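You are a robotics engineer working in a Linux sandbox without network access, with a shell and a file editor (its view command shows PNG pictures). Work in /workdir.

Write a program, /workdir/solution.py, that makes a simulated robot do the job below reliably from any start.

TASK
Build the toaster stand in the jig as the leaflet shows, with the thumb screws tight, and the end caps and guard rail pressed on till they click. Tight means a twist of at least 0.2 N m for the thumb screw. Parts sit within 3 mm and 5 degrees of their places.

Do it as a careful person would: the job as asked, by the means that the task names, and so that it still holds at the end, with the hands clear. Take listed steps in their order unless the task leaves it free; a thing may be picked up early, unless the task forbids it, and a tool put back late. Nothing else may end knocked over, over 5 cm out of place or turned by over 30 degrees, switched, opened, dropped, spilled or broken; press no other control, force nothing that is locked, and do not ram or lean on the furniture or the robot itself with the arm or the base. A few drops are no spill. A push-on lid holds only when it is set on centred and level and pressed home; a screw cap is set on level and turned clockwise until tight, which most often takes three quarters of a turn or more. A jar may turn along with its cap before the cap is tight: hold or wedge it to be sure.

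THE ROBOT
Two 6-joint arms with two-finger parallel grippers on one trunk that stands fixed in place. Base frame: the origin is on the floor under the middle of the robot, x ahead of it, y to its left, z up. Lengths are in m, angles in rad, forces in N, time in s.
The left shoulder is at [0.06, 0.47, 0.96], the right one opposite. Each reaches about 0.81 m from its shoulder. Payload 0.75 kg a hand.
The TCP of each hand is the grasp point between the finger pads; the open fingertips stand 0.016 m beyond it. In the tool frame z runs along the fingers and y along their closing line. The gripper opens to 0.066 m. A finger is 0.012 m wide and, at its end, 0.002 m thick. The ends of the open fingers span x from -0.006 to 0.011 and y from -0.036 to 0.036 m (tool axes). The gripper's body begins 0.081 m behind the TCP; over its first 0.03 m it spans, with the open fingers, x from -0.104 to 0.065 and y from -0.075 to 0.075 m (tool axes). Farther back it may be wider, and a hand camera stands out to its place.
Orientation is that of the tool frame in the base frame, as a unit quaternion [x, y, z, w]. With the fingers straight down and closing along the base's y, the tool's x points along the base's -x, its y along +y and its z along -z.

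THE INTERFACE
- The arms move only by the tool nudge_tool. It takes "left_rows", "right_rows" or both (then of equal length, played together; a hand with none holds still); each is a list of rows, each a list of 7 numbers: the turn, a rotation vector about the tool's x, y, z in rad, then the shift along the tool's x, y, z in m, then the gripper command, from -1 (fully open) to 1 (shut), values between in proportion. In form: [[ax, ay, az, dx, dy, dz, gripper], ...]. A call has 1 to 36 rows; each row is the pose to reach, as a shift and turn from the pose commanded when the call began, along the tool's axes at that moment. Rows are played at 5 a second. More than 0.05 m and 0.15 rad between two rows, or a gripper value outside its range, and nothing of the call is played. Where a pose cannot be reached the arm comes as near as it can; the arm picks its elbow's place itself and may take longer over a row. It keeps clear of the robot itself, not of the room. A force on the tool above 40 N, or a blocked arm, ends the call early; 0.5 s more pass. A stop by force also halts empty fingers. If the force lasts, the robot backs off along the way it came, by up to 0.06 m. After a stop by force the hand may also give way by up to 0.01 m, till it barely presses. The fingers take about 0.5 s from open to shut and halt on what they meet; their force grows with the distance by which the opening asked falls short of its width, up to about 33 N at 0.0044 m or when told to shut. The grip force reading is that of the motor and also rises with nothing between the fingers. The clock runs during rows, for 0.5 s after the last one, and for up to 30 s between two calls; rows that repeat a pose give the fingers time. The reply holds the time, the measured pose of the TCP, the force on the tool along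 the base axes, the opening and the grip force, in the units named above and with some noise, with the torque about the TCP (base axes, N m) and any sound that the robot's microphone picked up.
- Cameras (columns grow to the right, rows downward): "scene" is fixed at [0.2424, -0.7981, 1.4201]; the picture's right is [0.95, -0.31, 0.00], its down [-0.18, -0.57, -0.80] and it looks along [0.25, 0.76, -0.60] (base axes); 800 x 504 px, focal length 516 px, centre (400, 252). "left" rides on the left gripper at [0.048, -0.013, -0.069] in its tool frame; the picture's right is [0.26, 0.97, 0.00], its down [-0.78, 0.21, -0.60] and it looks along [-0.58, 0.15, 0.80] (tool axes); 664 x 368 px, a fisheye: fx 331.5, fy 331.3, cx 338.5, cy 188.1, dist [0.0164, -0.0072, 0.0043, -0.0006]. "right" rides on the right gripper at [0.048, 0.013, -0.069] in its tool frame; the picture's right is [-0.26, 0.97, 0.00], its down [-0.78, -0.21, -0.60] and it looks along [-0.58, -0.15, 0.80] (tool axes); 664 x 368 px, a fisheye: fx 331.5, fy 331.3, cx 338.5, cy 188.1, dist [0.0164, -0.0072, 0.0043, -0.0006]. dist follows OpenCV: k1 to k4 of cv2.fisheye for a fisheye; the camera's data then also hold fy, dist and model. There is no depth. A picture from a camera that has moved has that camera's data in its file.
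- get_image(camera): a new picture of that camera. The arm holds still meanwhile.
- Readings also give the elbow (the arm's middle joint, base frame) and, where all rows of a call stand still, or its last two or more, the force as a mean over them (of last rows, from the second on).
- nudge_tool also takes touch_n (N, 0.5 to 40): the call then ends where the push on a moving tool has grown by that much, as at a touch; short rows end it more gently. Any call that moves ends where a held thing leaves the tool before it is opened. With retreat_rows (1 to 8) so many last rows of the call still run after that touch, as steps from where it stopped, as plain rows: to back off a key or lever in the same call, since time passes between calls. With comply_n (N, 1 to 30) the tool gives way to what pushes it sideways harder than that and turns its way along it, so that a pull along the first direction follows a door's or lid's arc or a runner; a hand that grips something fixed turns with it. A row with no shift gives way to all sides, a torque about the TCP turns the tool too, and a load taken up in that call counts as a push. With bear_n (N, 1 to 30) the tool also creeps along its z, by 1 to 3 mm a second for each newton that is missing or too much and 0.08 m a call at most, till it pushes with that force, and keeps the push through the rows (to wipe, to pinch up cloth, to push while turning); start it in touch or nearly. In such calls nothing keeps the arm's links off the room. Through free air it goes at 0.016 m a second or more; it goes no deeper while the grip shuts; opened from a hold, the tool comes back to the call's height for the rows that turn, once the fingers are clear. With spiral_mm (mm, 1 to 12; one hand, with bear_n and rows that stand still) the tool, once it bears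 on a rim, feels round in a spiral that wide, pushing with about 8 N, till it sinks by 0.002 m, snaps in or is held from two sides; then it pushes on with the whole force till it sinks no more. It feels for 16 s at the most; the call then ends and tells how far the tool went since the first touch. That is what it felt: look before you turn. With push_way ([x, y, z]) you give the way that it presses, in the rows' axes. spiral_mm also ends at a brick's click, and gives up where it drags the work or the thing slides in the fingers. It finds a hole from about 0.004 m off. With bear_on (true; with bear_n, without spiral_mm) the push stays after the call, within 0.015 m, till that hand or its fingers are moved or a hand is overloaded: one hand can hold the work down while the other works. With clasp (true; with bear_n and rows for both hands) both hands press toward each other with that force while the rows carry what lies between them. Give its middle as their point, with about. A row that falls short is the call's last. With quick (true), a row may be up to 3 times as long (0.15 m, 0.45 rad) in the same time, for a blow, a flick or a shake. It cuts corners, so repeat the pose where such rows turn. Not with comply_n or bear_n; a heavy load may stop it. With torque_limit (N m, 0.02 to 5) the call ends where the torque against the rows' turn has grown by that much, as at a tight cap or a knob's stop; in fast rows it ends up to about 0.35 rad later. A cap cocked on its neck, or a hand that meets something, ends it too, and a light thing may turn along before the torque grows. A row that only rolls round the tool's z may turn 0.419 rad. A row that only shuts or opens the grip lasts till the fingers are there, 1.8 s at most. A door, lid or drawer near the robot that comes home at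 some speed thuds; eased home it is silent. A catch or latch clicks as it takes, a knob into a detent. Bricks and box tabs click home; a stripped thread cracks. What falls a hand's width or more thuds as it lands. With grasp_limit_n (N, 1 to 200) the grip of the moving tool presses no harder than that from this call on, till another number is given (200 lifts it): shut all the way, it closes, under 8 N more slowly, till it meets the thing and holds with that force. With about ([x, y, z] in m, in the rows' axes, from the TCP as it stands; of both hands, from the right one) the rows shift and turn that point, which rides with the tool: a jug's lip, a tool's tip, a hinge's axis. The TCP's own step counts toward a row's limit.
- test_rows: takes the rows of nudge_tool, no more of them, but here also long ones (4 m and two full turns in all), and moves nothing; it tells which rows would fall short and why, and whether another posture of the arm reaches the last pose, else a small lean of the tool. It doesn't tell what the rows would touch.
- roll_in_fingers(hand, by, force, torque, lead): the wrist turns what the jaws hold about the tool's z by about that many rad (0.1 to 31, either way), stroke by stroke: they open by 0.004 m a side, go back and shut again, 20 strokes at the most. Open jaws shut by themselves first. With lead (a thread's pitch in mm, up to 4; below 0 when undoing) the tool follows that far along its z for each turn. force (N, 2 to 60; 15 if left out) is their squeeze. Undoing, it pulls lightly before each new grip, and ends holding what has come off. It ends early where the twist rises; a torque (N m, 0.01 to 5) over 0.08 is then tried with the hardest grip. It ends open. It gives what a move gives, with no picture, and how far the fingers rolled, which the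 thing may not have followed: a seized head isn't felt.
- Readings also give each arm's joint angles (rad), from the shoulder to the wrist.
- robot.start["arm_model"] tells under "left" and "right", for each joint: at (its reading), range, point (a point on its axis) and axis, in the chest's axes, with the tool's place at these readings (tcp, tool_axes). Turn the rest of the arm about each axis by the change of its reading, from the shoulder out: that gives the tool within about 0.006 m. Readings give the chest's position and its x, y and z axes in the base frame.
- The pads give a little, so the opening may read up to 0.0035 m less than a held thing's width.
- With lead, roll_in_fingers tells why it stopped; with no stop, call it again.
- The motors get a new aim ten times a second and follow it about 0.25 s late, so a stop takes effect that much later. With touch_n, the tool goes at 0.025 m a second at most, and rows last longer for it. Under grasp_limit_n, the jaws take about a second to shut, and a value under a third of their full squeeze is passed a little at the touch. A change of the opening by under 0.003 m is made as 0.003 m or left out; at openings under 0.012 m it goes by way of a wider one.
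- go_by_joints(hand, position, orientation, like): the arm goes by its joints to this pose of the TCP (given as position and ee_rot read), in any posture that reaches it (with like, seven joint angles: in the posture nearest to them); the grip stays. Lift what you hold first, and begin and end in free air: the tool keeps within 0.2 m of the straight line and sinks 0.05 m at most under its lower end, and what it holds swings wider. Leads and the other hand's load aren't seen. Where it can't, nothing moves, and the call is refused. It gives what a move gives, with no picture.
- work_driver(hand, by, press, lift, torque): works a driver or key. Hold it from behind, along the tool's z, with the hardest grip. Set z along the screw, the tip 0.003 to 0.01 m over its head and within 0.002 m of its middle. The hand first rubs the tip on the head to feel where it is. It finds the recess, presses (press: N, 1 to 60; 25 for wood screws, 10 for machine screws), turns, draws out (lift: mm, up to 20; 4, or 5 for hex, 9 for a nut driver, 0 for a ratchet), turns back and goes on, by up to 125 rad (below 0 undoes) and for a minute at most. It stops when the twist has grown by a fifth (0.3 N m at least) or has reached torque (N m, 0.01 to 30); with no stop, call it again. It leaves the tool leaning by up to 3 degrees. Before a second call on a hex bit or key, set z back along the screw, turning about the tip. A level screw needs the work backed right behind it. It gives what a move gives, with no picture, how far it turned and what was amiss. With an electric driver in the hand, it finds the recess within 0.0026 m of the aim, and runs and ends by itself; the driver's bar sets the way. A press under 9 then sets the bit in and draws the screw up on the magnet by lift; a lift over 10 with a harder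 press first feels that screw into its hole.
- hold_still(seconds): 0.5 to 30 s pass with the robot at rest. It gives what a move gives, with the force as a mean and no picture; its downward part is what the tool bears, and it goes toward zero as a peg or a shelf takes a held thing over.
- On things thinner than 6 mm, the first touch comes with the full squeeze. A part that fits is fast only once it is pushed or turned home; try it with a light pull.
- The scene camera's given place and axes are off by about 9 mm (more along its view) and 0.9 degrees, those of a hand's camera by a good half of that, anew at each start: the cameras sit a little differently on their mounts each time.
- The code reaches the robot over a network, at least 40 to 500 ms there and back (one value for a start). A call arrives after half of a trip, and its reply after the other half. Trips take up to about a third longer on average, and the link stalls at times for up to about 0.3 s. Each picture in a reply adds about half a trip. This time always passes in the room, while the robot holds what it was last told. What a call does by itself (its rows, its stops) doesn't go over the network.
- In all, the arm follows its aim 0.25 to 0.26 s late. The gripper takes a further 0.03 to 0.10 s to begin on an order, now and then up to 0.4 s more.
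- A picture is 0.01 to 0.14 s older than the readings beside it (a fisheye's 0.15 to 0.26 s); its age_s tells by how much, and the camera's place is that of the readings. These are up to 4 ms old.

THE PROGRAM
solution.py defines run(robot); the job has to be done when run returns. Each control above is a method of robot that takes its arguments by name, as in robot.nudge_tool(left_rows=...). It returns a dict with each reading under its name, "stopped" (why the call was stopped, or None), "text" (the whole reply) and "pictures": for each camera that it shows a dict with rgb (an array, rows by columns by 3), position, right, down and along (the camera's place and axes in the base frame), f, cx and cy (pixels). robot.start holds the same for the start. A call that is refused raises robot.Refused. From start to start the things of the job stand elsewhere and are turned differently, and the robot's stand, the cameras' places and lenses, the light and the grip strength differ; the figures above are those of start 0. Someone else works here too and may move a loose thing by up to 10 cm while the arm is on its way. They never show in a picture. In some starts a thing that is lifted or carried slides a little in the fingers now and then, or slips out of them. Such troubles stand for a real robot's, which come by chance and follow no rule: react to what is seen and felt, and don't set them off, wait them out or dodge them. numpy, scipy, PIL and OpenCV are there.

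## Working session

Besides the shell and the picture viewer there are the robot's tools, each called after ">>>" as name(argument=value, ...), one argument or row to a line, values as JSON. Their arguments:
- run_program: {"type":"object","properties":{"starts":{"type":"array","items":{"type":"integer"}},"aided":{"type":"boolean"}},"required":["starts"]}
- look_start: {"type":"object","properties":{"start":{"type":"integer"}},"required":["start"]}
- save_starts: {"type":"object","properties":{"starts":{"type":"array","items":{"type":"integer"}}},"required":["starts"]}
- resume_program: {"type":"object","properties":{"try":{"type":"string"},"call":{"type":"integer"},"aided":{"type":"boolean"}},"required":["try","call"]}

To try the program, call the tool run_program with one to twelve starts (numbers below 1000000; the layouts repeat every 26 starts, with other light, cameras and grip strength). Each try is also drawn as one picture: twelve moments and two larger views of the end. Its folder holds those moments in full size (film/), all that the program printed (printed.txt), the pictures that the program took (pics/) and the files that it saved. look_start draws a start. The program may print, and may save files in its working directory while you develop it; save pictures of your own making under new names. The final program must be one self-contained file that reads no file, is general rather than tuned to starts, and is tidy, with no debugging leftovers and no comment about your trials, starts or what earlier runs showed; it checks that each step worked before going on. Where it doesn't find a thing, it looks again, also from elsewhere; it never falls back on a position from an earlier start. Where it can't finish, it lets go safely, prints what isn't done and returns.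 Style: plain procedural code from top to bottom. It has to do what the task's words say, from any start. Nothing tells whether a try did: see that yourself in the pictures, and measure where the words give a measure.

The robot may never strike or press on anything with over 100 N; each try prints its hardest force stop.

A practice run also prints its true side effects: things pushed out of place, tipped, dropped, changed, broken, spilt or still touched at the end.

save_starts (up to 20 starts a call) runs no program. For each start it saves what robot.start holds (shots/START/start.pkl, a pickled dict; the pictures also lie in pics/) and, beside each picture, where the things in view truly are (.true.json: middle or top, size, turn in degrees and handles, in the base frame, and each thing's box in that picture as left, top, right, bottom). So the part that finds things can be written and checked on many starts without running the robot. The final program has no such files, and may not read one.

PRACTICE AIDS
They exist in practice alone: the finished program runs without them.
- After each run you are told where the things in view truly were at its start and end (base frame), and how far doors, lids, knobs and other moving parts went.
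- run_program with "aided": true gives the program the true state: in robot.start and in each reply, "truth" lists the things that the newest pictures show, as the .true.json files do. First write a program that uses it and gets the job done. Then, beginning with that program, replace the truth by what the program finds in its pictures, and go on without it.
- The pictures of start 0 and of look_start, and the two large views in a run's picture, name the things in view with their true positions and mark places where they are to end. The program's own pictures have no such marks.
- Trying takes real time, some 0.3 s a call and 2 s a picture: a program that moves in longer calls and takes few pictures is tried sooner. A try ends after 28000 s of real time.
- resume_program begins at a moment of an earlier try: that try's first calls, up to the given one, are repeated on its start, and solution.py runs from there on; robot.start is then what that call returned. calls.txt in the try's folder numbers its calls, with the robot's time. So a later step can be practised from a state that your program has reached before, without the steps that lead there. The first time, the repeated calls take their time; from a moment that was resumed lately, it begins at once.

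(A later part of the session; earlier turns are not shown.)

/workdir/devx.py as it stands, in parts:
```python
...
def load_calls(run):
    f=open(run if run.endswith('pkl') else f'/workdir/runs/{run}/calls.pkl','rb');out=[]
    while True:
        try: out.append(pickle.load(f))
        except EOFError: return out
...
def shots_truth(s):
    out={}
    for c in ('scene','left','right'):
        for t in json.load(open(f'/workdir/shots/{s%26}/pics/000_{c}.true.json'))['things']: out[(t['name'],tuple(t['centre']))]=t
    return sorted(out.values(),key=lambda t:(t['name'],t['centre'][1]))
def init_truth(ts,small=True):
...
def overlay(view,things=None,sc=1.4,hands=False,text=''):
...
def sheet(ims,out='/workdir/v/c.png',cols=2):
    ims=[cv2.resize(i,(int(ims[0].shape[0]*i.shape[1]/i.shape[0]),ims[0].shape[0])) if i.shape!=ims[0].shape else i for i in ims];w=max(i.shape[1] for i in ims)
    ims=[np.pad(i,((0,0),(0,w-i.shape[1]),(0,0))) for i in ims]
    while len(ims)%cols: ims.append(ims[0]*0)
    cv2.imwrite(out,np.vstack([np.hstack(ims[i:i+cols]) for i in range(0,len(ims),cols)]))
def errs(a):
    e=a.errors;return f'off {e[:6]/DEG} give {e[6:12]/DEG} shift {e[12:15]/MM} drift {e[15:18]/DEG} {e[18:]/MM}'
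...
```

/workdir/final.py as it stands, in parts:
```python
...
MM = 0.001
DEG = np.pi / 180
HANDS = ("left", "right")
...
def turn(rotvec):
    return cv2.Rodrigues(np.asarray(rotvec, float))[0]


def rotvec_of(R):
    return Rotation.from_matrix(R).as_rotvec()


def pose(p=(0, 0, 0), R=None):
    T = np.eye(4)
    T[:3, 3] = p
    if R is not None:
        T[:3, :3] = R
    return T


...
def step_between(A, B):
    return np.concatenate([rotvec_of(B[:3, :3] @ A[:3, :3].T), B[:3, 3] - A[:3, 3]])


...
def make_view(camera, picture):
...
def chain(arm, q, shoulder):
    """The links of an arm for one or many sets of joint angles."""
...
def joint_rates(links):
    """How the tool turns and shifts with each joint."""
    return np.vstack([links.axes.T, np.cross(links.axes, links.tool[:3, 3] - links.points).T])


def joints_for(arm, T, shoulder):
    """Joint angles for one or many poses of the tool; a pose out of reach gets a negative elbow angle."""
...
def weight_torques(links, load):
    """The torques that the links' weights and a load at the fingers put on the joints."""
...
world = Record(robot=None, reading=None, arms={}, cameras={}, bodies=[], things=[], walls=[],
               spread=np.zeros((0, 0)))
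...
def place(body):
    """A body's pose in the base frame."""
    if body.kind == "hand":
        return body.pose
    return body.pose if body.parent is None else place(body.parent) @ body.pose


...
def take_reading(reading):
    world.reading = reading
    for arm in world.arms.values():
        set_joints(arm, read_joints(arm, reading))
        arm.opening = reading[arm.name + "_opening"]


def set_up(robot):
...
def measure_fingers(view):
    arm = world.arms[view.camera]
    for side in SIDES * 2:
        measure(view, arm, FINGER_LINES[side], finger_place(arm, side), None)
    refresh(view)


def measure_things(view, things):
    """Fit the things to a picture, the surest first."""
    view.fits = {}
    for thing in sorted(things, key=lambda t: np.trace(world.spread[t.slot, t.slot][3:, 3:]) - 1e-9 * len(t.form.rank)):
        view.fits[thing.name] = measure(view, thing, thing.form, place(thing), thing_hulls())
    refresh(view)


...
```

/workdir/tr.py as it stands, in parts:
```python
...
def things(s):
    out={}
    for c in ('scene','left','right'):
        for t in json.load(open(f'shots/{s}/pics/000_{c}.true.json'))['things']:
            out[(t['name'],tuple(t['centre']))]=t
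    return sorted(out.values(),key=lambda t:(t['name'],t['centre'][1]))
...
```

>>> run_program(
  starts=[3,8,19],
)

```text
start 3: the program ran to its end; ended at 311 s after 142 calls; force stops 0; side effects: none; picture: runs/008_start3/film.png
truly, at the start (base frame, m): assembly jig middle [0.573, -0.189, 0.764], turned 93.0 degrees; side frame middle [0.468, -0.56, 0.851], turned 90.0 degrees; side frame middle [0.468, -0.625, 0.851], turned 90.0 degrees; cross brace middle [0.468, -0.418, 0.764], turned 0.0 degrees; cross brace middle [0.468, -0.462, 0.764], turned 0.0 degrees; cross brace middle [0.468, -0.506, 0.764], turned 0.0 degrees; steel shelf middle [0.472, 0.119, 0.77], turned 2.0 degrees; utensil hook middle [0.349, -0.112, 0.754], turned -180.0 degrees; utensil hook middle [0.396, -0.354, 0.752], turned 159.0 degrees; utensil hook middle [0.368, -0.19, 0.784], turned -90.0 degrees; utensil hook middle [0.349, -0.25, 0.754], turned 133.0 degrees; utensil hook middle [0.351, -0.304, 0.754], turned -134.0 degrees; guard rail middle [0.468, 0.262, 0.781], turned 2.0 degrees; thumb screw middle [0.346, -0.044, 0.758], turned -167.0 degrees; end cap middle [0.311, -0.222, 0.758], turned -90.0 degrees; thumb screw middle [0.311, -0.083, 0.77], turned -90.0 degrees
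truly, at the end (base frame, m): assembly jig middle [0.573, -0.189, 0.764], turned 93.0 degrees; side frame middle [0.468, -0.56, 0.851], turned 90.0 degrees; side frame middle [0.468, -0.625, 0.851], turned 90.0 degrees; cross brace middle [0.468, -0.418, 0.764], turned 0.0 degrees; cross brace middle [0.468, -0.462, 0.764], turned 0.0 degrees; cross brace middle [0.468, -0.506, 0.764], turned 0.0 degrees; steel shelf middle [0.472, 0.119, 0.77], turned 2.0 degrees; utensil hook middle [0.349, -0.112, 0.754], turned -180.0 degrees; utensil hook middle [0.396, -0.354, 0.752], turned 159.0 degrees; utensil hook middle [0.368, -0.19, 0.784], turned -90.0 degrees; utensil hook middle [0.349, -0.25, 0.754], turned 133.0 degrees; utensil hook middle [0.351, -0.304, 0.754], turned -134.0 degrees; guard rail middle [0.468, 0.262, 0.781], turned 2.0 degrees; thumb screw middle [0.346, -0.044, 0.758], turned -167.0 degrees; end cap middle [0.311, -0.222, 0.758], turned -90.0 degrees; thumb screw middle [0.311, -0.083, 0.77], turned -90.0 degrees
49] []
left [ -1.953 -14.288  14.668  -6.13   -3.824   2.829] []
left [ 2.459  7.616  4.355 -4.307 -2.068  1.181] []
left [ -3.98  -12.383  -4.488   6.853   3.628  -5.75 ] []
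left [ 0.527 -8.604  9.266  9.48  -3.699 -6.952] []
left [ -0.471 -12.267  11.865   5.856  -6.41    0.111] []
left [ -3.059 -10.017  -6.163   5.878   2.602   4.344] []
left [-1.404 13.272 11.701 -3.094 -3.629  0.07 ] []
left [  1.937 -10.288   1.825  -1.204  10.152   6.396] []
left [  0.058 -13.115  11.085  -0.869  -2.061   0.542] []
left [-3.188 14.289  1.7   11.066 -2.327 -8.318] []
left [-1.091  8.513  0.334 15.735 10.842 -4.962] []
left [ -7.343   1.632  13.706  19.76   -6.093 -14.554] []
left [  5.007 -13.302  17.202  -4.743  -6.514   4.716] []
left [ 4.824 -5.173 -6.745 -8.435 12.87   8.933] []
left [-1.268 12.693 -1.427 13.35   0.502 -0.522] []
step 1 [-0.16  -0.992  7.4    1.751 -0.633  0.355] [-5.429  7.701  1.973 11.101 -4.131 -4.167]
step 1 [ 2.574 -0.551 13.688  0.225  3.439  7.605] [-6.855  3.15  11.661  7.325 -4.691 -0.562]
step 1 [ 6.114 -0.114 -0.046 -0.172 -0.055  6.645] [-4.741 -0.964  7.616  3.153 -8.746  2.082]
step -1 [-2.108 -0.227 -4.025  6.695  5.318 -8.706] [-2.849  2.808  7.59  13.848  0.572 -2.624]
step -1 [-3.974 -0.557 -0.06  -1.603 -5.285 -2.106] [-2.823  6.251 11.53  16.245 -0.713 -0.73 ]
step -1 [-0.664 -0.447 -6.342 -9.01  -1.532 -1.038] [ 0.513  9.804  9.188 11.235  1.754  2.232]
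step -1 [-3.382 -2.864 -0.309 -7.077 -5.423 -4.448] [ 1.132 10.94  12.879  8.158  0.332  1.784]
step -1 [-7.525 -4.195 -4.708  0.745 -2.683 -7.837] [-2.393 10.745 12.171 12.902  1.648 -2.054]
step -1 [-4.189 -2.121 -7.295 -0.702 -0.815 -7.396] [-2.582 12.623  8.876 16.201  4.833 -5.45 ]
step -1 [ -1.073  -8.214   0.293  -7.892 -11.816   0.031] [ 0.345  8.41  13.17  12.309 -2.983 -1.419]
step 2 [1.966 0.111 0.297 4.794 6.901 8.304] [-5.689  0.521  5.467  9.103 -4.082 -1.115]
step 2 [6.415 0.058 4.983 7.27  5.973 5.51 ] [-7.273 -7.421  2.45   8.373 -6.109 -3.605]
step 2 [ 8.757  0.328  9.246  4.326  7.49  10.438] [ -6.516 -15.093   3.696   4.699  -6.618  -1.167]
step 2 [ 7.34   9.092  7.666 14.975  9.112  5.607] [ -7.177 -14.001   3.362  11.675  -5.506  -3.561]
step 2 [ 8.384  5.82   6.873  4.221 10.023  6.178] [ -6.792 -16.181   2.235   7.896  -3.483  -5.382]
hold [0.025 0.359 2.019 0.368 0.486 1.02 ]
hold [ 0.232  0.892  0.633  0.098 -1.164  0.339]
hold [-0.078  0.899  0.799 -0.379 -0.052 -0.887]
left [-17.885  -2.644   7.898  20.456  -8.962 -17.538] []
t1 1798786479.7110312

start 8: the program ran to its end; ended at 326 s after 142 calls; force stops 0; side effects: none; picture: runs/008_start8/film.png
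truly, at the start (base frame, m): assembly jig middle [0.603, -0.14, 0.764], turned -90.0 degrees; side frame middle [0.518, -0.51, 0.851], turned 90.0 degrees; side frame middle [0.518, -0.575, 0.851], turned 90.0 degrees; cross brace middle [0.518, -0.368, 0.764], turned 0.0 degrees; cross brace middle [0.518, -0.412, 0.764], turned 0.0 degrees; cross brace middle [0.518, -0.456, 0.764], turned 0.0 degrees; steel shelf middle [0.525, 0.167, 0.77], turned 0.0 degrees; utensil hook middle [0.415, -0.002, 0.754], turned 93.0 degrees; utensil hook middle [0.412, -0.281, 0.754], turned -39.0 degrees; utensil hook middle [0.42, -0.134, 0.754], turned -131.0 degrees; utensil hook middle [0.418, -0.19, 0.784], turned -90.0 degrees; utensil hook middle [0.418, -0.24, 0.784], turned -90.0 degrees; guard rail middle [0.526, 0.31, 0.781], turned 0.0 degrees; thumb screw middle [0.361, 0.013, 0.77], turned -90.0 degrees; end cap middle [0.361, -0.172, 0.758], turned -90.0 degrees; thumb screw middle [0.38, -0.012, 0.758], turned 76.0 degrees
truly, at the end (base frame, m): assembly jig middle [0.603, -0.14, 0.764], turned -90.0 degrees; side frame middle [0.518, -0.51, 0.851], turned 90.0 degrees; side frame middle [0.518, -0.575, 0.851], turned 90.0 degrees; cross brace middle [0.518, -0.368, 0.764], turned 0.0 degrees; cross brace middle [0.518, -0.412, 0.764], turned 0.0 degrees; cross brace middle [0.518, -0.456, 0.764], turned 0.0 degrees; steel shelf middle [0.525, 0.167, 0.77], turned 0.0 degrees; utensil hook middle [0.415, -0.002, 0.754], turned 93.0 degrees; utensil hook middle [0.412, -0.281, 0.754], turned -39.0 degrees; utensil hook middle [0.42, -0.134, 0.754], turned -131.0 degrees; utensil hook middle [0.418, -0.19, 0.784], turned -90.0 degrees; utensil hook middle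 [0.418, -0.24, 0.784], turned -90.0 degrees; guard rail middle [0.526, 0.31, 0.781], turned 0.0 degrees; thumb screw middle [0.361, 0.013, 0.77], turned -90.0 degrees; end cap middle [0.361, -0.172, 0.758], turned -90.0 degrees; thumb screw middle [0.38, -0.012, 0.758], turned 76.0 degrees
]
left [-2.037 -4.74  10.867 15.834 -5.087 -6.537] []
left [-1.393 -7.703  7.797  9.203 -2.581 -1.833] []
left [ -6.946   8.062  -2.913  20.631  -1.856 -15.219] []
left [ -3.12  -13.732  11.249   4.383  -7.946   1.712] []
left [-1.601 -6.58   9.185  9.682  0.588  1.501] []
left [ 1.499 13.24  -3.38  -0.616  0.216  8.79 ] []
left [  1.827 -11.723  10.721   5.482  -7.287  -5.828] []
left [ 0.343  8.159 -2.324 -2.9    2.192  9.015] []
left [ -1.537   5.74    1.128   9.888  -3.233 -11.927] []
left [ -2.308 -11.197   9.211   6.697   3.996   2.646] []
left [ -4.336  18.539   9.211  19.655  -1.416 -22.203] []
left [ 0.464  6.115 -4.446 -0.788 -2.595  6.709] []
left [ 0.619  6.583  2.824 14.53  -7.453 -9.54 ] []
left [ -2.16    3.325 -12.04    3.918  16.1     1.019] []
left [ -4.681  11.035   4.96   12.074 -13.479  -0.202] []
step 1 [ 0.096 -1.163  2.405  1.87  10.197 -1.117] [-8.584  5.873  3.364  9.945 -7.282 -5.319]
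step 1 [ 3.736 -0.242  0.669  5.081  4.935  1.686] [-8.848  1.631  0.033 11.026 -6.347 -7.633]
step 1 [4.117 0.81  0.686 6.72  8.834 4.793] [-8.731 -1.559 -3.281 13.746 -1.513 -6.84 ]
step -1 [ 0.687 -0.029  0.661 -6.998 -0.266  2.498] [-4.044  2.412  1.38  10.747  2.221 -0.342]
step -1 [-2.874 -0.793  0.058 -5.04  -4.261 -9.024] [-2.918  5.619  5.437  9.707  1.961 -5.366]
step -1 [-4.565 -0.861 -0.051 -0.819 -4.098 -1.906] [-3.483  8.758  9.386 12.888  1.862 -3.272]
step -1 [-0.051 -2.032 -0.317 -6.271 -4.122  1.424] [ 0.466 10.726 13.069 10.617  1.741  2.152]
step -1 [-5.546 -1.436 -8.413 -3.662 -1.575 -4.71 ] [-1.08  13.29   8.656 10.956  4.166  1.442]
step -1 [ -5.796  -4.091  -1.433   0.838  -6.043 -12.14 ] [-2.876 13.199 11.224 15.793  2.123 -6.698]
step -1 [-2.191 -5.554 -1.803 -6.69  -6.818  0.033] [-1.067 11.645 13.42  13.103 -0.695 -2.664]
step 2 [-0.671 -1.046  1.925  8.29  -0.409 -0.301] [ -9.738   2.599   7.345  13.393  -9.105 -10.965]
step 2 [12.701  0.394  6.559  2.36  13.08  21.638] [-5.037 -5.007  5.904  7.753 -4.025  2.673]
step 2 [7.868 0.71  4.83  5.734 7.733 4.562] [ -5.17  -12.297   2.734   5.487  -4.291  -0.764]
step 2 [9.179 7.712 7.903 6.097 5.109 8.106] [ -3.991 -12.585   2.637   3.584  -7.182  -0.658]
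step 2 [ 5.148  8.948  8.657 14.965  7.188  4.858] [ -6.843 -11.637   3.294  10.549  -7.995  -3.8  ]
hold [ 0.484  0.293  1.359 -0.584 -0.303  0.356]
hold [ 0.358  0.86  -0.105 -0.547  1.297  0.141]
hold [-0.479  0.888 -0.142  0.44   0.375 -0.182]
left [-11.016   5.117  -7.487  15.946  -1.24   -8.782] []
t1 1798786485.479579

start 19: the program ran to its end; ended at 328 s after 146 calls; force stops 0; side effects: none; picture: runs/008_start19/film.png
truly, at the start (base frame, m): assembly jig middle [0.653, -0.14, 0.764], turned -90.0 degrees; side frame middle [0.565, -0.501, 0.851], turned 90.0 degrees; side frame middle [0.565, -0.566, 0.851], turned 90.0 degrees; cross brace middle [0.567, -0.359, 0.764], turned 0.0 degrees; cross brace middle [0.566, -0.403, 0.764], turned 0.0 degrees; cross brace middle [0.566, -0.447, 0.764], turned 0.0 degrees; steel shelf middle [0.573, 0.172, 0.77], turned 0.0 degrees; utensil hook middle [0.47, -0.03, 0.784], turned -90.0 degrees; utensil hook middle [0.469, -0.08, 0.784], turned -90.0 degrees; utensil hook middle [0.469, -0.13, 0.784], turned -90.0 degrees; utensil hook middle [0.446, -0.171, 0.754], turned 9.0 degrees; utensil hook middle [0.473, -0.31, 0.749], turned 73.0 degrees; guard rail middle [0.573, 0.315, 0.781], turned 0.0 degrees; thumb screw middle [0.413, 0.024, 0.77], turned -90.0 degrees; end cap middle [0.411, -0.161, 0.758], turned -90.0 degrees; thumb screw middle [0.488, 0.008, 0.758], turned 12.0 degrees
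truly, at the end (base frame, m): assembly jig middle [0.653, -0.14, 0.764], turned -90.0 degrees; side frame middle [0.565, -0.501, 0.851], turned 90.0 degrees; side frame middle [0.565, -0.566, 0.851], turned 90.0 degrees; cross brace middle [0.567, -0.359, 0.764], turned 0.0 degrees; cross brace middle [0.566, -0.403, 0.764], turned 0.0 degrees; cross brace middle [0.566, -0.447, 0.764], turned 0.0 degrees; steel shelf middle [0.573, 0.172, 0.77], turned 0.0 degrees; utensil hook middle [0.47, -0.03, 0.784], turned -90.0 degrees; utensil hook middle [0.469, -0.08, 0.784], turned -90.0 degrees; utensil hook middle [0.469, -0.13, 0.784], turned -90.0 degrees; utensil hook middle [0.446, -0.171, 0.754], turned 9.0 degrees; utensil hook middle [0.473, -0.31, 0.749], turned 73.0 degrees; guard rail middle [0.573, 0.315, 0.781], turned 0.0 degrees; thumb screw middle [0.413, 0.024, 0.77], turned -90.0 degrees; end cap middle [0.411, -0.161, 0.758], turned -90.0 degrees; thumb screw middle [0.488, 0.008, 0.758], turned 12.0 degrees
4 -0.789] []
left [-3.223 18.087 -2.942  2.3    1.884 11.882] []
left [ 0.719 16.157  9.969  2.968 -2.664 -3.809] []
left [  8.05    4.126  -6.052 -11.027   2.994  16.9  ] []
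left [  0.262 -10.995  12.34    8.858  -4.49  -10.55 ] []
left [-3.522  6.982 11.514  7.166 -1.647 -4.082] []
left [ -1.642 -10.125  11.548  14.185   0.149  -2.306] []
left [-0.055 14.949 -7.193  5.694 -6.044 -3.579] []
left [ 2.835 -3.025 -0.285 -0.108  1.759 -2.573] []
left [-2.437 18.927  0.153 18.784  4.153 -3.208] []
left [-0.545 -4.346 -1.049  5.561  4.326  3.823] []
left [ -2.718   9.922  -3.085 -10.448   4.228   6.58 ] []
left [  0.039 -14.124  16.659  13.341  -3.637  -4.121] []
left [-0.616 15.763 -2.592  9.045 -7.564 -4.429] []
left [ 1.907 18.049 -1.921  9.346  7.22  -4.068] []
left [-1.368  9.638 13.183 10.6   -4.828  5.992] []
step 1 [ 3.811 -0.539 -0.819 -0.618 10.501 -1.296] [-1.557  5.099  8.364  5.983  1.673  0.696]
step 1 [ 2.311  0.537 -1.368  1.518  2.682  3.693] [-3.246  1.636  2.996  3.5    0.355  0.39 ]
step 1 [ 3.867  0.166 -0.597  2.713  1.957  3.635] [-3.378 -2.198 -1.601  2.213 -1.687  0.025]
step -1 [-0.661 -0.076 -0.208  2.645  2.324 -1.962] [-0.039  1.726  2.192  8.858  4.636  2.063]
step -1 [-3.231 -0.444 -6.125  0.173 -0.083 -6.727] [ 0.73   5.282  0.066 13.03   8.553 -0.663]
step -1 [ -7.817  -0.272  -0.167  -2.162 -11.258  -6.981] [-3.088  9.01   3.899 14.868  1.295 -3.645]
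step -1 [-4.067 -0.394 -6.494 -2.009  0.888 -7.174] [-3.155 12.616  1.405 16.86   6.183 -6.819]
step -1 [-4.879 -0.032 -1.141 -2.861 -3.765 -0.574] [-4.033 16.583  4.264 17.999  6.418 -3.393]
step -1 [  0.256  -5.27   -0.771 -13.235  -9.029  -3.054] [ 0.223 15.313  7.493  8.763  1.389 -2.447]
step -1 [-3.957 -1.805 -5.827  0.604  0.095 -4.396] [ 0.266 17.508  5.666 13.368  5.484 -2.843]
step 2 [ 3.454 -0.625  2.709  1.999  2.549  7.003] [-4.28   8.883  0.374  7.366  0.034 -3.841]
step 2 [ 8.035  0.202  1.181 10.085 11.412  6.8  ] [-4.245  1.085 -6.444  9.451  3.445 -5.04 ]
step 2 [ 6.886 -0.231  8.218  5.311  1.777  4.843] [-5.359 -7.145 -6.226  6.763 -2.777 -8.198]
step 2 [ 6.6    3.92  10.875  9.193  5.307  7.351] [ -6.758 -11.226  -3.351   7.956  -5.47   -8.847]
step 2 [ 6.363 10.679  5.231 10.208 13.698  8.35 ] [-8.395 -8.547 -6.12  10.164  0.228 -8.497]
hold [ 0.604  0.184  0.957 -0.35   0.44   1.229]
hold [-0.097  0.465  0.346  1.665  0.243 -0.29 ]
hold [ 0.09   0.869  0.28  -0.013  1.784 -0.032]
left [ -6.524   1.531   5.881  13.452 -10.56    1.591] []
t1 1798786484.9673512
```

```bash
cd /workdir; grep -h -e ^t0 -e ^t1 runs/008*/printed.txt; cat > t2.py <<'E'
exec(open('/workdir/final.py').read());exec(open('/workdir/devx.py').read())
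import matplotlib
E
cat > t2.py <<'E'
exec(open('/workdir/final.py').read());exec(open('/workdir/devx.py').read())
np.set_printoptions(precision=1)
for s in (3,8,19):
  log=pickle.load(open(f'runs/008_start{s}/moves.pkl','rb'))
  for h in HANDS:
    arm=Record(sign=-1 if h=='left' else 1,shoulder=np.array([.06,.47*(1 if h=='left' else -1),.96]))
    big=[m for m in log if m['h']==h and len(m['aims'])>3]
    E=np.array([m['q']-m['aims'][-1] for m in big])*1000
    D=np.array([m['aims'][-1]-m['aims'][max(-6,-len(m['aims']))] for m in big]);S=np.tanh(D/.02)
    G=np.array([weight_torques(chain(arm,m['q'],arm.shoulder),0) for m in big])
    out=[]
    for j in range(6):
        A=np.column_stack([np.ones(len(E)),S[:,j],G[:,j]]);c=np.linalg.lstsq(A,E[:,j],rcond=None)[0];out.append([*c,(E[:,j]-A@c).std(),G[:,j].mean()])
    print(s,h,'const',np.array(out)[:,0],'fric',np.array(out)[:,1],'grav',np.array(out)[:,2],'res',np.array(out)[:,3])
  if s==8:
    for m in log[-30:-1]:
      T=chain(arm:=Record(sign=-1,shoulder=np.zeros(3)),np.array([m['q0'],m['q'],m['aims'][-1]]),np.zeros(3)).tool;d=step_between(T[2],T[1]);print(len(m['aims']),d[:3]*1000,d[3:]*1000,m['r']['left_force'])
E
python t2.py
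cat > t3.py <<'E'
exec(open('/workdir/final.py').read());exec(open('/workdir/devx.py').read())
np.set_printoptions(precision=2)
s=int(sys.argv[1]);calls=load_calls(f'008_start{s}')
class F: start=calls[0][2]
set_up(F);init_truth(shots_truth(s))
for h in HANDS:
    v=make_view(h,F.start['pictures'][h]);measure_fingers(v);measure_things(v,world.things)
ims=[];n=0
for k,kw,r in calls[1:]:
    if k!='get_image': take_reading(r);continue
    h=kw['camera'];v=make_view(h,r['pictures'][h]);a=world.arms[h];C0=place(world.cameras[h]);T0=a.pose.copy();t=time.time()
    if n%20<2: measure_fingers(v)
    measure_things(v,world.things);d=step_between(T0,a.pose);n+=1
    big=[(f,c) for f,c in v.fits.values() if c>40]
    print(n,h,'innov',d[:3]/DEG,d[3:]/MM,'drift',a.errors[15:18]/DEG,a.errors[18:]/MM,'fit %.2f min %.2f'%(np.mean([f for f,c in big]),min(f for f,c in big)),'%.2fs'%(time.time()-t))
    if n%7==3: ims.append(overlay(v,text=str(n)))
for a in world.arms.values(): print(errs(a))
for t in world.things[:12]: print(t.name,t.pose[:3,3]*1000,rotvec_of(t.pose[:3,:3])/DEG)
sheet(ims)
E
python t3.py 8
```

```text
t0 1798786263.5513465
t1 1798786484.9673512
t0 1798786263.6355128
t1 1798786479.7110312
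t0 1798786263.6252759
t1 1798786485.479579
3 left const [ -2.5 -22.9   7.4   5.7  -0.5  -2.1] fric [  0.6 -16.   -6.1  -4.5  -4.5  -1.2] grav [  0.    2.9  -0.3 -20.2  -0.8   0. ] res [5.8 3.5 5.  8.2 3.7 7.6]
3 right const [ 1.3 -8.3  3.5 -5.9  3.5  2.2] fric [ -1.7 -13.2  -4.2   0.8  -1.8  -1.7] grav [  0.    3.1  -0.9 -12.6 -10.4   0. ] res [ 3.6  5.5 10.3  5.6  5.6  5.8]
8 left const [ -2.4 -19.1  14.3  12.4  -1.7  -5. ] fric [  1.5 -14.2  -5.2  -2.8  -4.2  -2. ] grav [  0.    3.2  -2.9 -37.1   5.8   0. ] res [2.9 3.7 5.8 5.2 4.9 7.9]
8 right const [ -0.5  -6.9 -29.1  -1.7   2.2   0.3] fric [ -0.8 -10.4  -6.5  -1.8  -4.2  -3.6] grav [  0.    2.    8.2 -11.5  -8.8   0. ] res [3.1 4.  7.5 7.4 3.7 7.4]
23 [-9.7  1.4  2. ] [-1.3 -0.7  2. ] [-16.6, 7.2, -2.1]
12 [-6.9 10.8  2.7] [ 0.8  0.2 -2.8] [10.3, -5.5, 0.9]
33 [-11.6   0.3   2.7] [-1.1  1.9  1.6] [-4.6, 8.9, -1.2]
24 [-8.1  6.8  3.3] [-2.3  0.   0.2] [-17.5, 6.9, -4.6]
18 [0.9 5.9 3. ] [-0.3 -0.8 -5.5] [7.6, -10.3, -5.0]
39 [-10.7  -2.4  -5.9] [-1.7 -1.1  2.3] [-8.4, 6.7, -0.5]
37 [ 1.9 -1.4  7. ] [ 0.5 -0.6 -2.4] [3.7, -12.8, 1.2]
51 [-1.5  5.1 -6.6] [-0.1 -1.1 -2.4] [7.7, -8.0, 2.0]
26 [-3.8  7.3  6.4] [-1.3  2.3  2.8] [-10.0, 11.5, -0.8]
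26 [ 6.8 22.2 -8.2] [ -0.5   0.5 -14. ] [2.8, -1.8, -5.7]
27 [-2.7 -1.2  4.6] [ 0.6 -1.7 -1. ] [4.3, -9.1, -3.4]
25 [-8.6  8.3 -3. ] [-1.4 -2.2 -3.2] [4.7, -4.6, -2.2]
44 [1.8 8.3 5. ] [0.8 1.3 0.5] [-14.9, 15.9, 2.8]
21 [-7.1 10.8 -0.3] [ 1.6 -1.4 -7.4] [12.5, -10.8, 2.7]
3 [-3.1  8.5  1.9] [ 2.   1.6 -4.5] [6.3, -5.3, 0.2]
3 [-7.   4.   0.7] [ 2.1  1.5 -1.2] [6.2, -5.7, 1.5]
3 [-10.8   4.1   3.4] [1.4 1.6 1.2] [1.5, -1.8, 0.2]
3 [-4.2 11.3  5.4] [-0.3  0.8 -2.7] [2.8, -1.6, -0.1]
3 [ 3.8 16.1 -0.1] [-0.8  0.7 -5.8] [1.2, -2.5, -1.5]
3 [ 4.6 23.5  2.4] [-1.3  0.8 -9.2] [1.9, -1.3, -3.6]
3 [ 6.8 26.3  2.6] [ -2.4  -0.4 -11.5] [0.5, -0.7, -6.1]
3 [ 7.  26.8  4.5] [ -1.4  -0.1 -11.3] [3.6, -4.6, -3.2]
3 [ 8.3 30.4 -1. ] [ -1.5   0.  -12.5] [2.2, -2.6, -4.4]
3 [ 6.7 27.2 -0.9] [ -1.7  -0.6 -12.2] [2.1, -1.9, -4.9]
3 [-3.   9.8 -2.4] [ 1.5  2.  -4.4] [11.6, -8.5, 3.2]
3 [-9.3  2.9  6. ] [-0.2  1.7  0. ] [5.5, -5.4, 3.4]
3 [-12.5  -6.7   3.1] [0.  2.  5.1] [-1.7, 1.3, 2.2]
3 [-13.3 -10.1   0.8] [0.3 1.3 5.6] [1.8, -0.6, 4.9]
3 [-16.5  -4.8   1.5] [0.5 1.5 4.4] [-1.0, 1.9, 2.0]
19 left const [ -2.1 -15.  -23.    8.5   1.7  -3. ] fric [  1.2 -12.9  -6.2  -1.3  -4.4  -2.2] grav [  0.    2.7   8.1 -12.8 -15.6   0. ] res [6.6 6.7 6.5 7.7 3.6 8.6]
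19 right const [ -0.4 -24.1  41.7  -2.3   3.    1.3] fric [ -1.6 -12.8  -4.6  -3.7  -4.7  -2.8] grav [  0.    4.8 -12.4 -19.8   2.2   0. ] res [ 2.7  5.  11.4  5.3  6.5  3.7]
1 right innov [ 0.15  0.39 -0.44] [ 0.05 -4.91 -2.71] drift [0.04 0.09 0.09] [-0.14 -0.55  0.21] fit 0.83 min 0.75 0.23s
2 right innov [-0.03  0.17 -0.09] [-1.56  1.83 -1.8 ] drift [-0.    0.01 -0.03] [-0.57 -0.03 -0.37] fit 0.84 min 0.81 0.21s
3 right innov [0.12 0.01 0.04] [-0.67  0.58  0.73] drift [0.06 0.02 0.03] [-0.15  0.14  0.34] fit 0.87 min 0.79 0.06s
4 right innov [-0.05 -0.15  0.17] [-0.47  0.16  0.83] drift [-0.04 -0.08  0.11] [-0.35  0.19  0.59] fit 0.85 min 0.77 0.06s
5 right innov [ 0.04 -0.01  0.04] [ 0.41  0.41 -0.05] drift [ 0.01 -0.02  0.03] [0.03 0.22 0.05] fit 0.82 min 0.69 0.06s
6 right innov [-0.03 -0.03  0.03] [0.39 0.1  0.08] drift [-0.   -0.01  0.04] [0.32 0.01 0.03] fit 0.86 min 0.82 0.06s
7 right innov [-0.02 -0.12 -0.06] [ 0.02 -0.54  0.18] drift [-0.02 -0.06 -0.  ] [-0.13 -0.27  0.08] fit 0.87 min 0.79 0.05s
8 right innov [ 0.13 -0.03 -0.07] [0.41 1.46 1.11] drift [ 0.06  0.03 -0.05] [0.39 1.03 0.54] fit 0.88 min 0.80 0.05s
9 right innov [ 0.11 -0.02  0.07] [-0.02 -0.15  0.46] drift [ 0.11 -0.    0.07] [-0.02 -0.06  0.37] fit 0.83 min 0.60 0.05s
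10 right innov [-0.07 -0.07  0.03] [-0.21  0.08  0.1 ] drift [-0.03 -0.06  0.04] [-0.16  0.07  0.22] fit 0.88 min 0.75 0.06s
11 right innov [ 0.14  0.08 -0.03] [ 0.91 -0.58 -0.14] drift [ 0.11  0.06 -0.03] [ 0.69 -0.47 -0.06] fit 0.87 min 0.77 0.06s
12 right innov [ 0.09 -0.09 -0.  ] [-1.15  0.64 -0.38] drift [ 0.07 -0.05 -0.01] [-0.62  0.3  -0.31] fit 0.87 min 0.84 0.04s
13 right innov [-0.02 -0.04  0.09] [-0.37 -0.02  0.53] drift [-0.01 -0.04  0.08] [-0.41  0.01  0.42] fit 0.87 min 0.82 0.05s
14 right innov [0.03 0.04 0.04] [ 1.04 -0.15  0.2 ] drift [0.03 0.03 0.06] [ 0.8  -0.14  0.28] fit 0.92 min 0.80 0.05s
15 right innov [-0.14 -0.08 -0.03] [ 0.18 -0.07  1.  ] drift [-0.13 -0.05 -0.02] [ 0.26 -0.11  0.84] fit 0.86 min 0.83 0.05s
16 right innov [ 0.18 -0.08  0.01] [0.76 0.1  0.1 ] drift [ 0.12 -0.07  0.  ] [ 0.66 -0.    0.23] fit 0.85 min 0.65 0.05s
17 right innov [-0.08  0.03  0.  ] [-0.06  0.08  0.43] drift [-0.01 -0.02  0.  ] [0.33 0.06 0.56] fit 0.86 min 0.74 0.06s
18 right innov [-0.07  0.04  0.03] [-0.41 -0.19 -0.28] drift [-0.06  0.04  0.03] [-0.27 -0.19 -0.17] fit 0.86 min 0.79 0.06s
19 right innov [-0.03 -0.18  0.03] [-0.06  1.09  0.49] drift [-0.05 -0.12  0.02] [-0.06  0.87  0.4 ] fit 0.80 min 0.58 0.06s
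20 right innov [0.11 0.   0.08] [ 0.16 -1.3  -0.69] drift [ 0.11 -0.01  0.07] [ 0.16 -1.03 -0.55] fit 0.87 min 0.83 0.06s
21 left innov [0.14 0.16 0.05] [-3.02  0.55 -2.55] drift [-0.02  0.06 -0.02] [-0.14  0.1  -0.57] fit 0.85 min 0.84 0.23s
22 left innov [ 0.   -0.17  0.02] [1.56 0.87 2.2 ] drift [-0.01 -0.01  0.02] [-0.08  0.19 -0.19] fit 0.83 min 0.73 0.08s
23 left innov [-0.04  0.08 -0.14] [-0.41 -0.53 -2.07] drift [-0.07 -0.02 -0.1 ] [-0.26 -0.16 -1.16] fit 0.87 min 0.77 0.05s
24 left innov [0.25 0.21 0.14] [-0.23  0.65 -0.3 ] drift [0.14 0.13 0.03] [-0.31  0.27 -0.33] fit 0.88 min 0.80 0.05s
25 left innov [-0.02  0.23 -0.02] [ 0.74 -0.13 -0.13] drift [ 0.03  0.19 -0.  ] [ 0.46 -0.02 -0.16] fit 0.85 min 0.80 0.05s
26 left innov [-0.07 -0.16  0.12] [-0.45  0.61  0.49] drift [-0.05 -0.02  0.06] [-0.19  0.36  0.17] fit 0.83 min 0.72 0.06s
27 left innov [-0.07 -0.05 -0.09] [ 0.12 -0.2  -0.26] drift [-0.07 -0.04 -0.06] [ 0.06 -0.07 -0.19] fit 0.83 min 0.81 0.05s
28 left innov [0.1  0.16 0.01] [ 0.31 -0.21 -0.42] drift [ 0.03  0.11 -0.02] [ 0.3  -0.21 -0.4 ] fit 0.85 min 0.81 0.05s
29 left innov [-0.23  0.04 -0.18] [-0.23 -0.44 -0.32] drift [-0.17  0.06 -0.13] [-0.06 -0.41 -0.33] fit 0.81 min 0.46 0.06s
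30 left innov [-0.08 -0.15  0.05] [-0.27 -1.43  0.76] drift [-0.09 -0.07 -0.01] [-0.34 -0.85  0.38] fit 0.87 min 0.81 0.04s
31 left innov [-0.03 -0.01  0.04] [ 0.07  0.32 -0.28] drift [-0.05 -0.02  0.03] [ 0.04  0.12 -0.18] fit 0.84 min 0.70 0.06s
32 left innov [-0.17  0.01 -0.18] [-0.88 -0.93 -0.25] drift [-0.12 -0.02 -0.06] [-0.49 -0.52 -0.2 ] fit 0.90 min 0.84 0.04s
33 left innov [ 0.07  0.11 -0.13] [ 0.24 -0.27 -0.21] drift [ 0.04  0.08 -0.12] [ 0.13 -0.34 -0.23] fit 0.91 min 0.90 0.04s
34 left innov [-0.39 -0.07  0.05] [ 0.37 -0.06  1.43] drift [-0.31  0.    0.  ] [ 0.31 -0.16  1.04] fit 0.85 min 0.65 0.06s
35 left innov [-0.02  0.03 -0.1 ] [ 0.1  -0.17  0.48] drift [-0.07  0.02 -0.09] [ 0.12 -0.15  0.52] fit 0.91 min 0.80 0.04s
36 left innov [-0.12  0.04 -0.1 ] [-0.08  0.26  0.55] drift [-0.12  0.05 -0.12] [-0.01  0.19  0.55] fit 0.83 min 0.72 0.05s
37 left innov [-0.03  0.05 -0.04] [ 0.17  0.61 -0.49] drift [-0.08  0.06 -0.09] [ 0.16  0.6  -0.19] fit 0.87 min 0.72 0.06s
38 left innov [-0.03  0.01 -0.02] [-0.37 -1.13  0.79] drift [-0.04  0.02 -0.04] [-0.3  -0.63  0.55] fit 0.85 min 0.78 0.04s
39 left innov [-0.01  0.17 -0.05] [-0.33 -0.4  -0.36] drift [-0.03  0.15 -0.06] [-0.32 -0.53 -0.15] fit 0.86 min 0.77 0.05s
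40 left innov [-0.08  0.   -0.22] [-0.44 -0.37  0.64] drift [-0.06  0.03 -0.2 ] [-0.3  -0.29  0.34] fit 0.85 min 0.78 0.04s
off [-0.9  -0.2   0.04  3.47  0.99  0.26] give [ 0.   -0.02  0.12  0.15  0.11  0.  ] shift [5.69 5.41 2.61] drift [-0.    0.   -0.01] [-0.01 -0.01  0.01]
off [-0.1   0.34 -0.48 -0.06 -2.62  1.31] give [ 0.   -0.01  0.04  0.21  0.21  0.  ] shift [-11.17   0.55   2.73] drift [ 0. -0.  0.] [ 0.   -0.02 -0.01]
jig 1 [ 603.22 -139.6   739.95] [ 0.01 -0.   -0.02]
frame tray 1 [ 517.9  -510.71  740.04] [-0.01 -0.01 -0.05]
frame 1 [ 517.86 -519.61  748.75] [0.31 0.04 0.01]
frame 2 [ 517.96 -584.92  748.52] [ 0.21  0.03 -0.  ]
brace 1 [ 518.01 -456.38  763.6 ] [-0.87  0.01 -0.02]
brace 2 [ 518.07 -412.23  763.6 ] [-1.23  0.   -0.04]
brace 3 [ 518.   -368.11  763.81] [-0.34 -0.   -0.07]
shelf tray 1 [525.   167.96 740.07] [ 0.01 -0.03 -0.4 ]
shelf 1 [524.9  173.9  760.71] [-0.06 -0.05 89.61]
rail 1 [525.79 310.08 747.95] [-0.85 -0.02 -0.3 ]
small tray 1 [ 360.7  -139.25  739.95] [ 0.03 -0.08 -0.02]
hook 1 [ 431.78 -239.48  799.49] [-0.07 -1.63 -0.24]
```

```bash
cd /workdir; cat > t2.py <<'E'
exec(open('/workdir/final.py').read());exec(open('/workdir/devx.py').read())
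from scipy.optimize import least_squares
np.set_printoptions(precision=1)
for s in (3,8,19):
  log=pickle.load(open(f'runs/008_start{s}/moves.pkl','rb'))
  for h in HANDS:
    arm=Record(sign=-1 if h=='left' else 1,shoulder=np.array([.06,.47*(1 if h=='left' else -1),.96]))
    ms=[m for m in log if m['h']==h];big=np.array([len(m['aims'])>3 for m in ms])
    G=np.array([weight_torques(chain(arm,m['q'],arm.shoulder),0) for m in ms])
    def res(x,full=False):
        D=pose(x[3:6]/1000,turn(x[:3]/1000));out=[]
        for m,g in zip(ms,G):
            c=joints_for(arm,D@chain(arm,m['aims'],arm.shoulder).tool,arm.shoulder)
            band=(x[6:12]+x[18:24]*np.abs(g))/1000;q=m['q0'].copy()
            for a in c: a=a+x[12:18]*g/1000;q=np.clip(q,a-band,a+band)
            out.append(m['q']-q)
        out=np.array(out)*1000
        return out if full else np.r_[(out*np.where(big,1,.4)[:,None]).ravel()/2,x[12:18]/10,x[18:24]/3]
    o=least_squares(res,np.r_[np.zeros(6),[3,12,6,3,4,3],np.zeros(12)],loss='soft_l1',diff_step=None,x_scale=1)
    r=res(o.x,True);print(s,h,'D',o.x[:6],'band',o.x[6:12],'grav',o.x[12:18],'bandg',o.x[18:],'res',r[big].std(0),r[~big].std(0))
    C=np.array([joint_rates(chain(arm,m['q'],arm.shoulder))@e for m,e in zip(ms,r)]);print('    cart',C[big].std(0),C[~big].std(0))
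print(np.hstack([r,C]))
E
python t2.py
```

```text
3 left D [-19.5 -13.1   0.1  12.8 -19.2   7.4] band [3.  5.7 5.7 2.9 2.6 2.8] grav [ 0.   2.7  1.9 14.8  5.5  0. ] bandg [-0.   1.1  0.2  0.2  1.4  0. ] res [2.  2.6 3.9 3.3 3.1 4.9] [1.3 1.  3.6 3.2 2.3 3.1]
    cart [2.6 2.6 2.8 0.9 0.6 0.9] [2.3 3.6 1.8 0.5 0.6 1.3]
3 right D [  0.8 -17.   -0.3  18.9   1.2  -1.1] band [1.4 4.6 9.5 2.7 2.7 2.8] grav [-0.   2.7  3.  11.3  0.7 -0. ] bandg [-0.   1.3 -0.7  0.2 -0.8  0. ] res [2.7 3.8 5.8 3.4 3.8 3.9] [1.6 1.4 3.4 2.6 2.2 4. ]
    cart [2.4 3.  2.3 1.  1.  0.8] [1.6 2.5 2.7 0.3 0.7 1. ]
8 left D [-17.4  -8.   -7.2   4.9 -17.9   6.2] band [-7.6  3.9 12.9  2.3  3.3  2.9] grav [-0.   1.7  2.7  1.   4.  -0. ] bandg [ 0.   1.2 -1.7 -0.7  0.4  0. ] res [2.6 2.4 4.7 2.4 4.  4.7] [3.2 1.  2.5 2.9 2.  4.1]
    cart [2.4 2.6 3.7 0.8 0.8 1.7] [2.1 2.1 4.3 0.7 1.3 0.8]
8 right D [  2.4 -13.8  -0.8  15.4   2.6  -0.4] band [ 1.7  2.7 13.2  2.4  3.9  3. ] grav [-0.   2.4  1.5 12.9  9.4 -0. ] bandg [-0.   1.5 -1.7 -3.7 -0.7  0. ] res [2.7 2.7 6.3 2.4 3.7 5.1] [1.5 1.4 3.  2.8 2.  3.6]
    cart [2.5 3.  3.  0.7 0.9 1.1] [1.5 2.2 2.6 0.5 0.5 0.8]
19 left D [-18.7 -10.4   1.2  10.6 -19.9   7.4] band [ 1.3  4.3 10.9 -3.3  2.8  2.9] grav [ 0.   2.5  2.4 16.6  3.  -0. ] bandg [-0.   1.3 -1.  -0.9  1.2  0. ] res [4.1 3.7 5.1 3.9 2.8 5.9] [2.1 1.6 2.5 4.4 2.6 3.1]
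    cart [3.1 2.4 3.4 0.9 1.1 0.9] [2.6 3.4 2.7 0.7 0.9 1.1]
19 right D [  3.9 -15.   -2.5  17.8   5.5   1. ] band [ 1.7  8.7 16.3  2.   3.2  1.1] grav [ 0.   1.9  3.2  7.4  3.  -0. ] bandg [-0.   0.5 -2.8  0.8  2.   0. ] res [2.7 4.8 5.7 3.1 4.6 4.2] [2.  1.3 3.8 3.3 3.  3.6]
    cart [2.3 3.4 2.6 1.4 1.  1.1] [3.  2.8 3.  0.7 0.9 1.2]
[[  0.1   6.1  -9.   -1.5  -3.6  -0.8  -2.4  -5.9  -1.6   2.7  -0.5  -0.1]
 [ -1.1 -18.6   5.3 -10.3   7.2  11.   -3.6  -1.9  -1.1  -2.6   0.5   1.9]
 [ -7.1  -4.5   8.8   3.3  -8.7 -11.6   3.1   0.5   5.3   0.7  -1.8  -1.2]
 [  1.    1.9  -2.3  -1.   -0.1  -1.7  -0.7  -0.9   3.    0.5   0.4  -0.1]
 [  1.6  -0.5  -1.2  -1.1   2.8   5.   -0.7   1.4  -3.5  -0.1   0.6   0.6]
 [ -3.3   6.  -10.3   4.9  -2.8  -3.3   2.8  -7.9   0.3   2.3  -1.3   0.2]
 [ -2.4   0.3   0.6  -0.   -0.   -2.1   0.7   0.4  -0.5   0.1  -0.9  -0.2]
 [  1.2   1.4  -6.6  -0.8   3.    1.1   0.7  -2.1   1.7   1.    0.9   1.6]
 [ -2.6  -3.    9.5  -0.7  -2.2  -3.5   1.1   2.2  -2.   -1.8   0.1  -1.3]
 [  0.3   0.2   0.5   0.7   0.9  -1.5  -1.2   1.4   0.8  -0.3   0.1  -0.5]
 [  0.9   0.5  -0.2   1.1  -1.9  -0.3   1.9  -0.7   1.   -0.    0.8  -0.2]
 [ -2.4  -3.    5.4   0.2  -1.2  -2.8  -0.4   0.7   0.1  -0.9  -1.2  -0.2]
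 [  4.2  -2.    3.7  -2.1  -7.6   1.2   3.9  -4.3   6.7  -1.2   2.2   0.3]
 [  1.    1.2   2.7   0.3   1.9  -0.6  -3.7   4.5   1.2  -1.3  -0.5  -1.2]
 [  2.    0.1   7.7  -1.2 -12.6  -0.9  -0.   -5.    3.    0.7   0.9  -2.4]
 [  6.8   2.6  -8.6  -3.6   6.3   1.4  -1.8  -2.7   3.3  -2.3   2.4   1.3]
 [ -1.1   4.9  -6.2  -3.6   0.6  -0.9  -2.3  -2.2   2.1   1.9   0.2  -0. ]
 [ -0.8  -2.6   3.2  -0.3  -7.4  -5.2   2.6  -6.3   4.4   0.8  -0.3  -0. ]
 [ -0.5  -1.   -0.7   0.8  -2.6  -4.    1.3  -4.4   3.3   0.6   0.    0.9]
 [ -2.4   0.2  -3.    5.6   0.9  -5.1   5.3  -0.6   2.1   0.5   0.3   1. ]
 [ -0.8  -0.5  -0.8  -0.4  -1.2  -1.6   0.3  -2.1   1.1   0.5  -0.2   0.7]
 [  1.1   0.7  -0.   -0.5   2.6   2.3  -1.1   1.9  -1.8  -0.5   0.1  -0.5]
 [  1.7  -0.7  -0.5  -4.2   4.3   2.7  -3.5  -0.8  -2.   -0.5  -0.4   0.5]
 [ -0.7  -3.5   3.7   2.7   0.1   4.2   4.2   1.9  -4.5  -0.9  -0.7   0.2]
 [  0.4   0.3   0.   -6.6  -0.3  -1.1  -5.6  -4.2   1.9   0.6  -0.5   0.4]
 [  3.9   0.5  -2.1  -5.4  -0.2   6.6   0.9  -5.   -1.1  -0.1   1.4   1. ]
 [ -0.2  -0.6  -1.    3.6  -3.5  -5.7   2.7  -1.2   5.8   0.2   1.    0.7]
 [  0.6  -0.5   1.2   4.2  -3.5  -1.3   4.2   0.8   2.9  -0.4   1.1  -0.2]
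 [  3.2   0.4   1.    0.6  -1.2  -0.4   0.    0.7   4.1  -0.9   1.6  -0.6]
 [  3.5  -1.7   5.    0.7  -3.6   4.    2.9   0.5   1.8  -1.4   1.5  -0.8]
 [  3.9  -1.3   7.4  -0.5  -4.    7.3   2.4   1.5  -0.2  -1.7   1.4  -1.8]
 [  6.6   0.1  -1.1  -6.3   0.9   4.4  -2.2  -4.1   2.9  -1.1   2.2   0.8]
 [  3.9   0.   10.6  -2.8  -3.9   3.4  -4.7   3.7   3.   -1.8   0.7  -3.6]
 [  1.2  -1.8   0.6  -1.6  -4.4  -2.3   0.9  -5.    5.1   0.1   0.8   1.2]
 [  0.1  -0.3   0.9  -0.1   4.4   1.4  -2.4   3.3  -2.8  -0.7  -0.7  -0.5]
 [  3.5  -3.3   9.2  -2.6  -3.6   7.3   0.4   0.2  -1.   -1.9   0.4  -1.3]
 [ -0.7  -1.9  -6.9   0.1  -0.6   2.6   2.5  -9.2  -3.3   1.    0.    2.9]]
```

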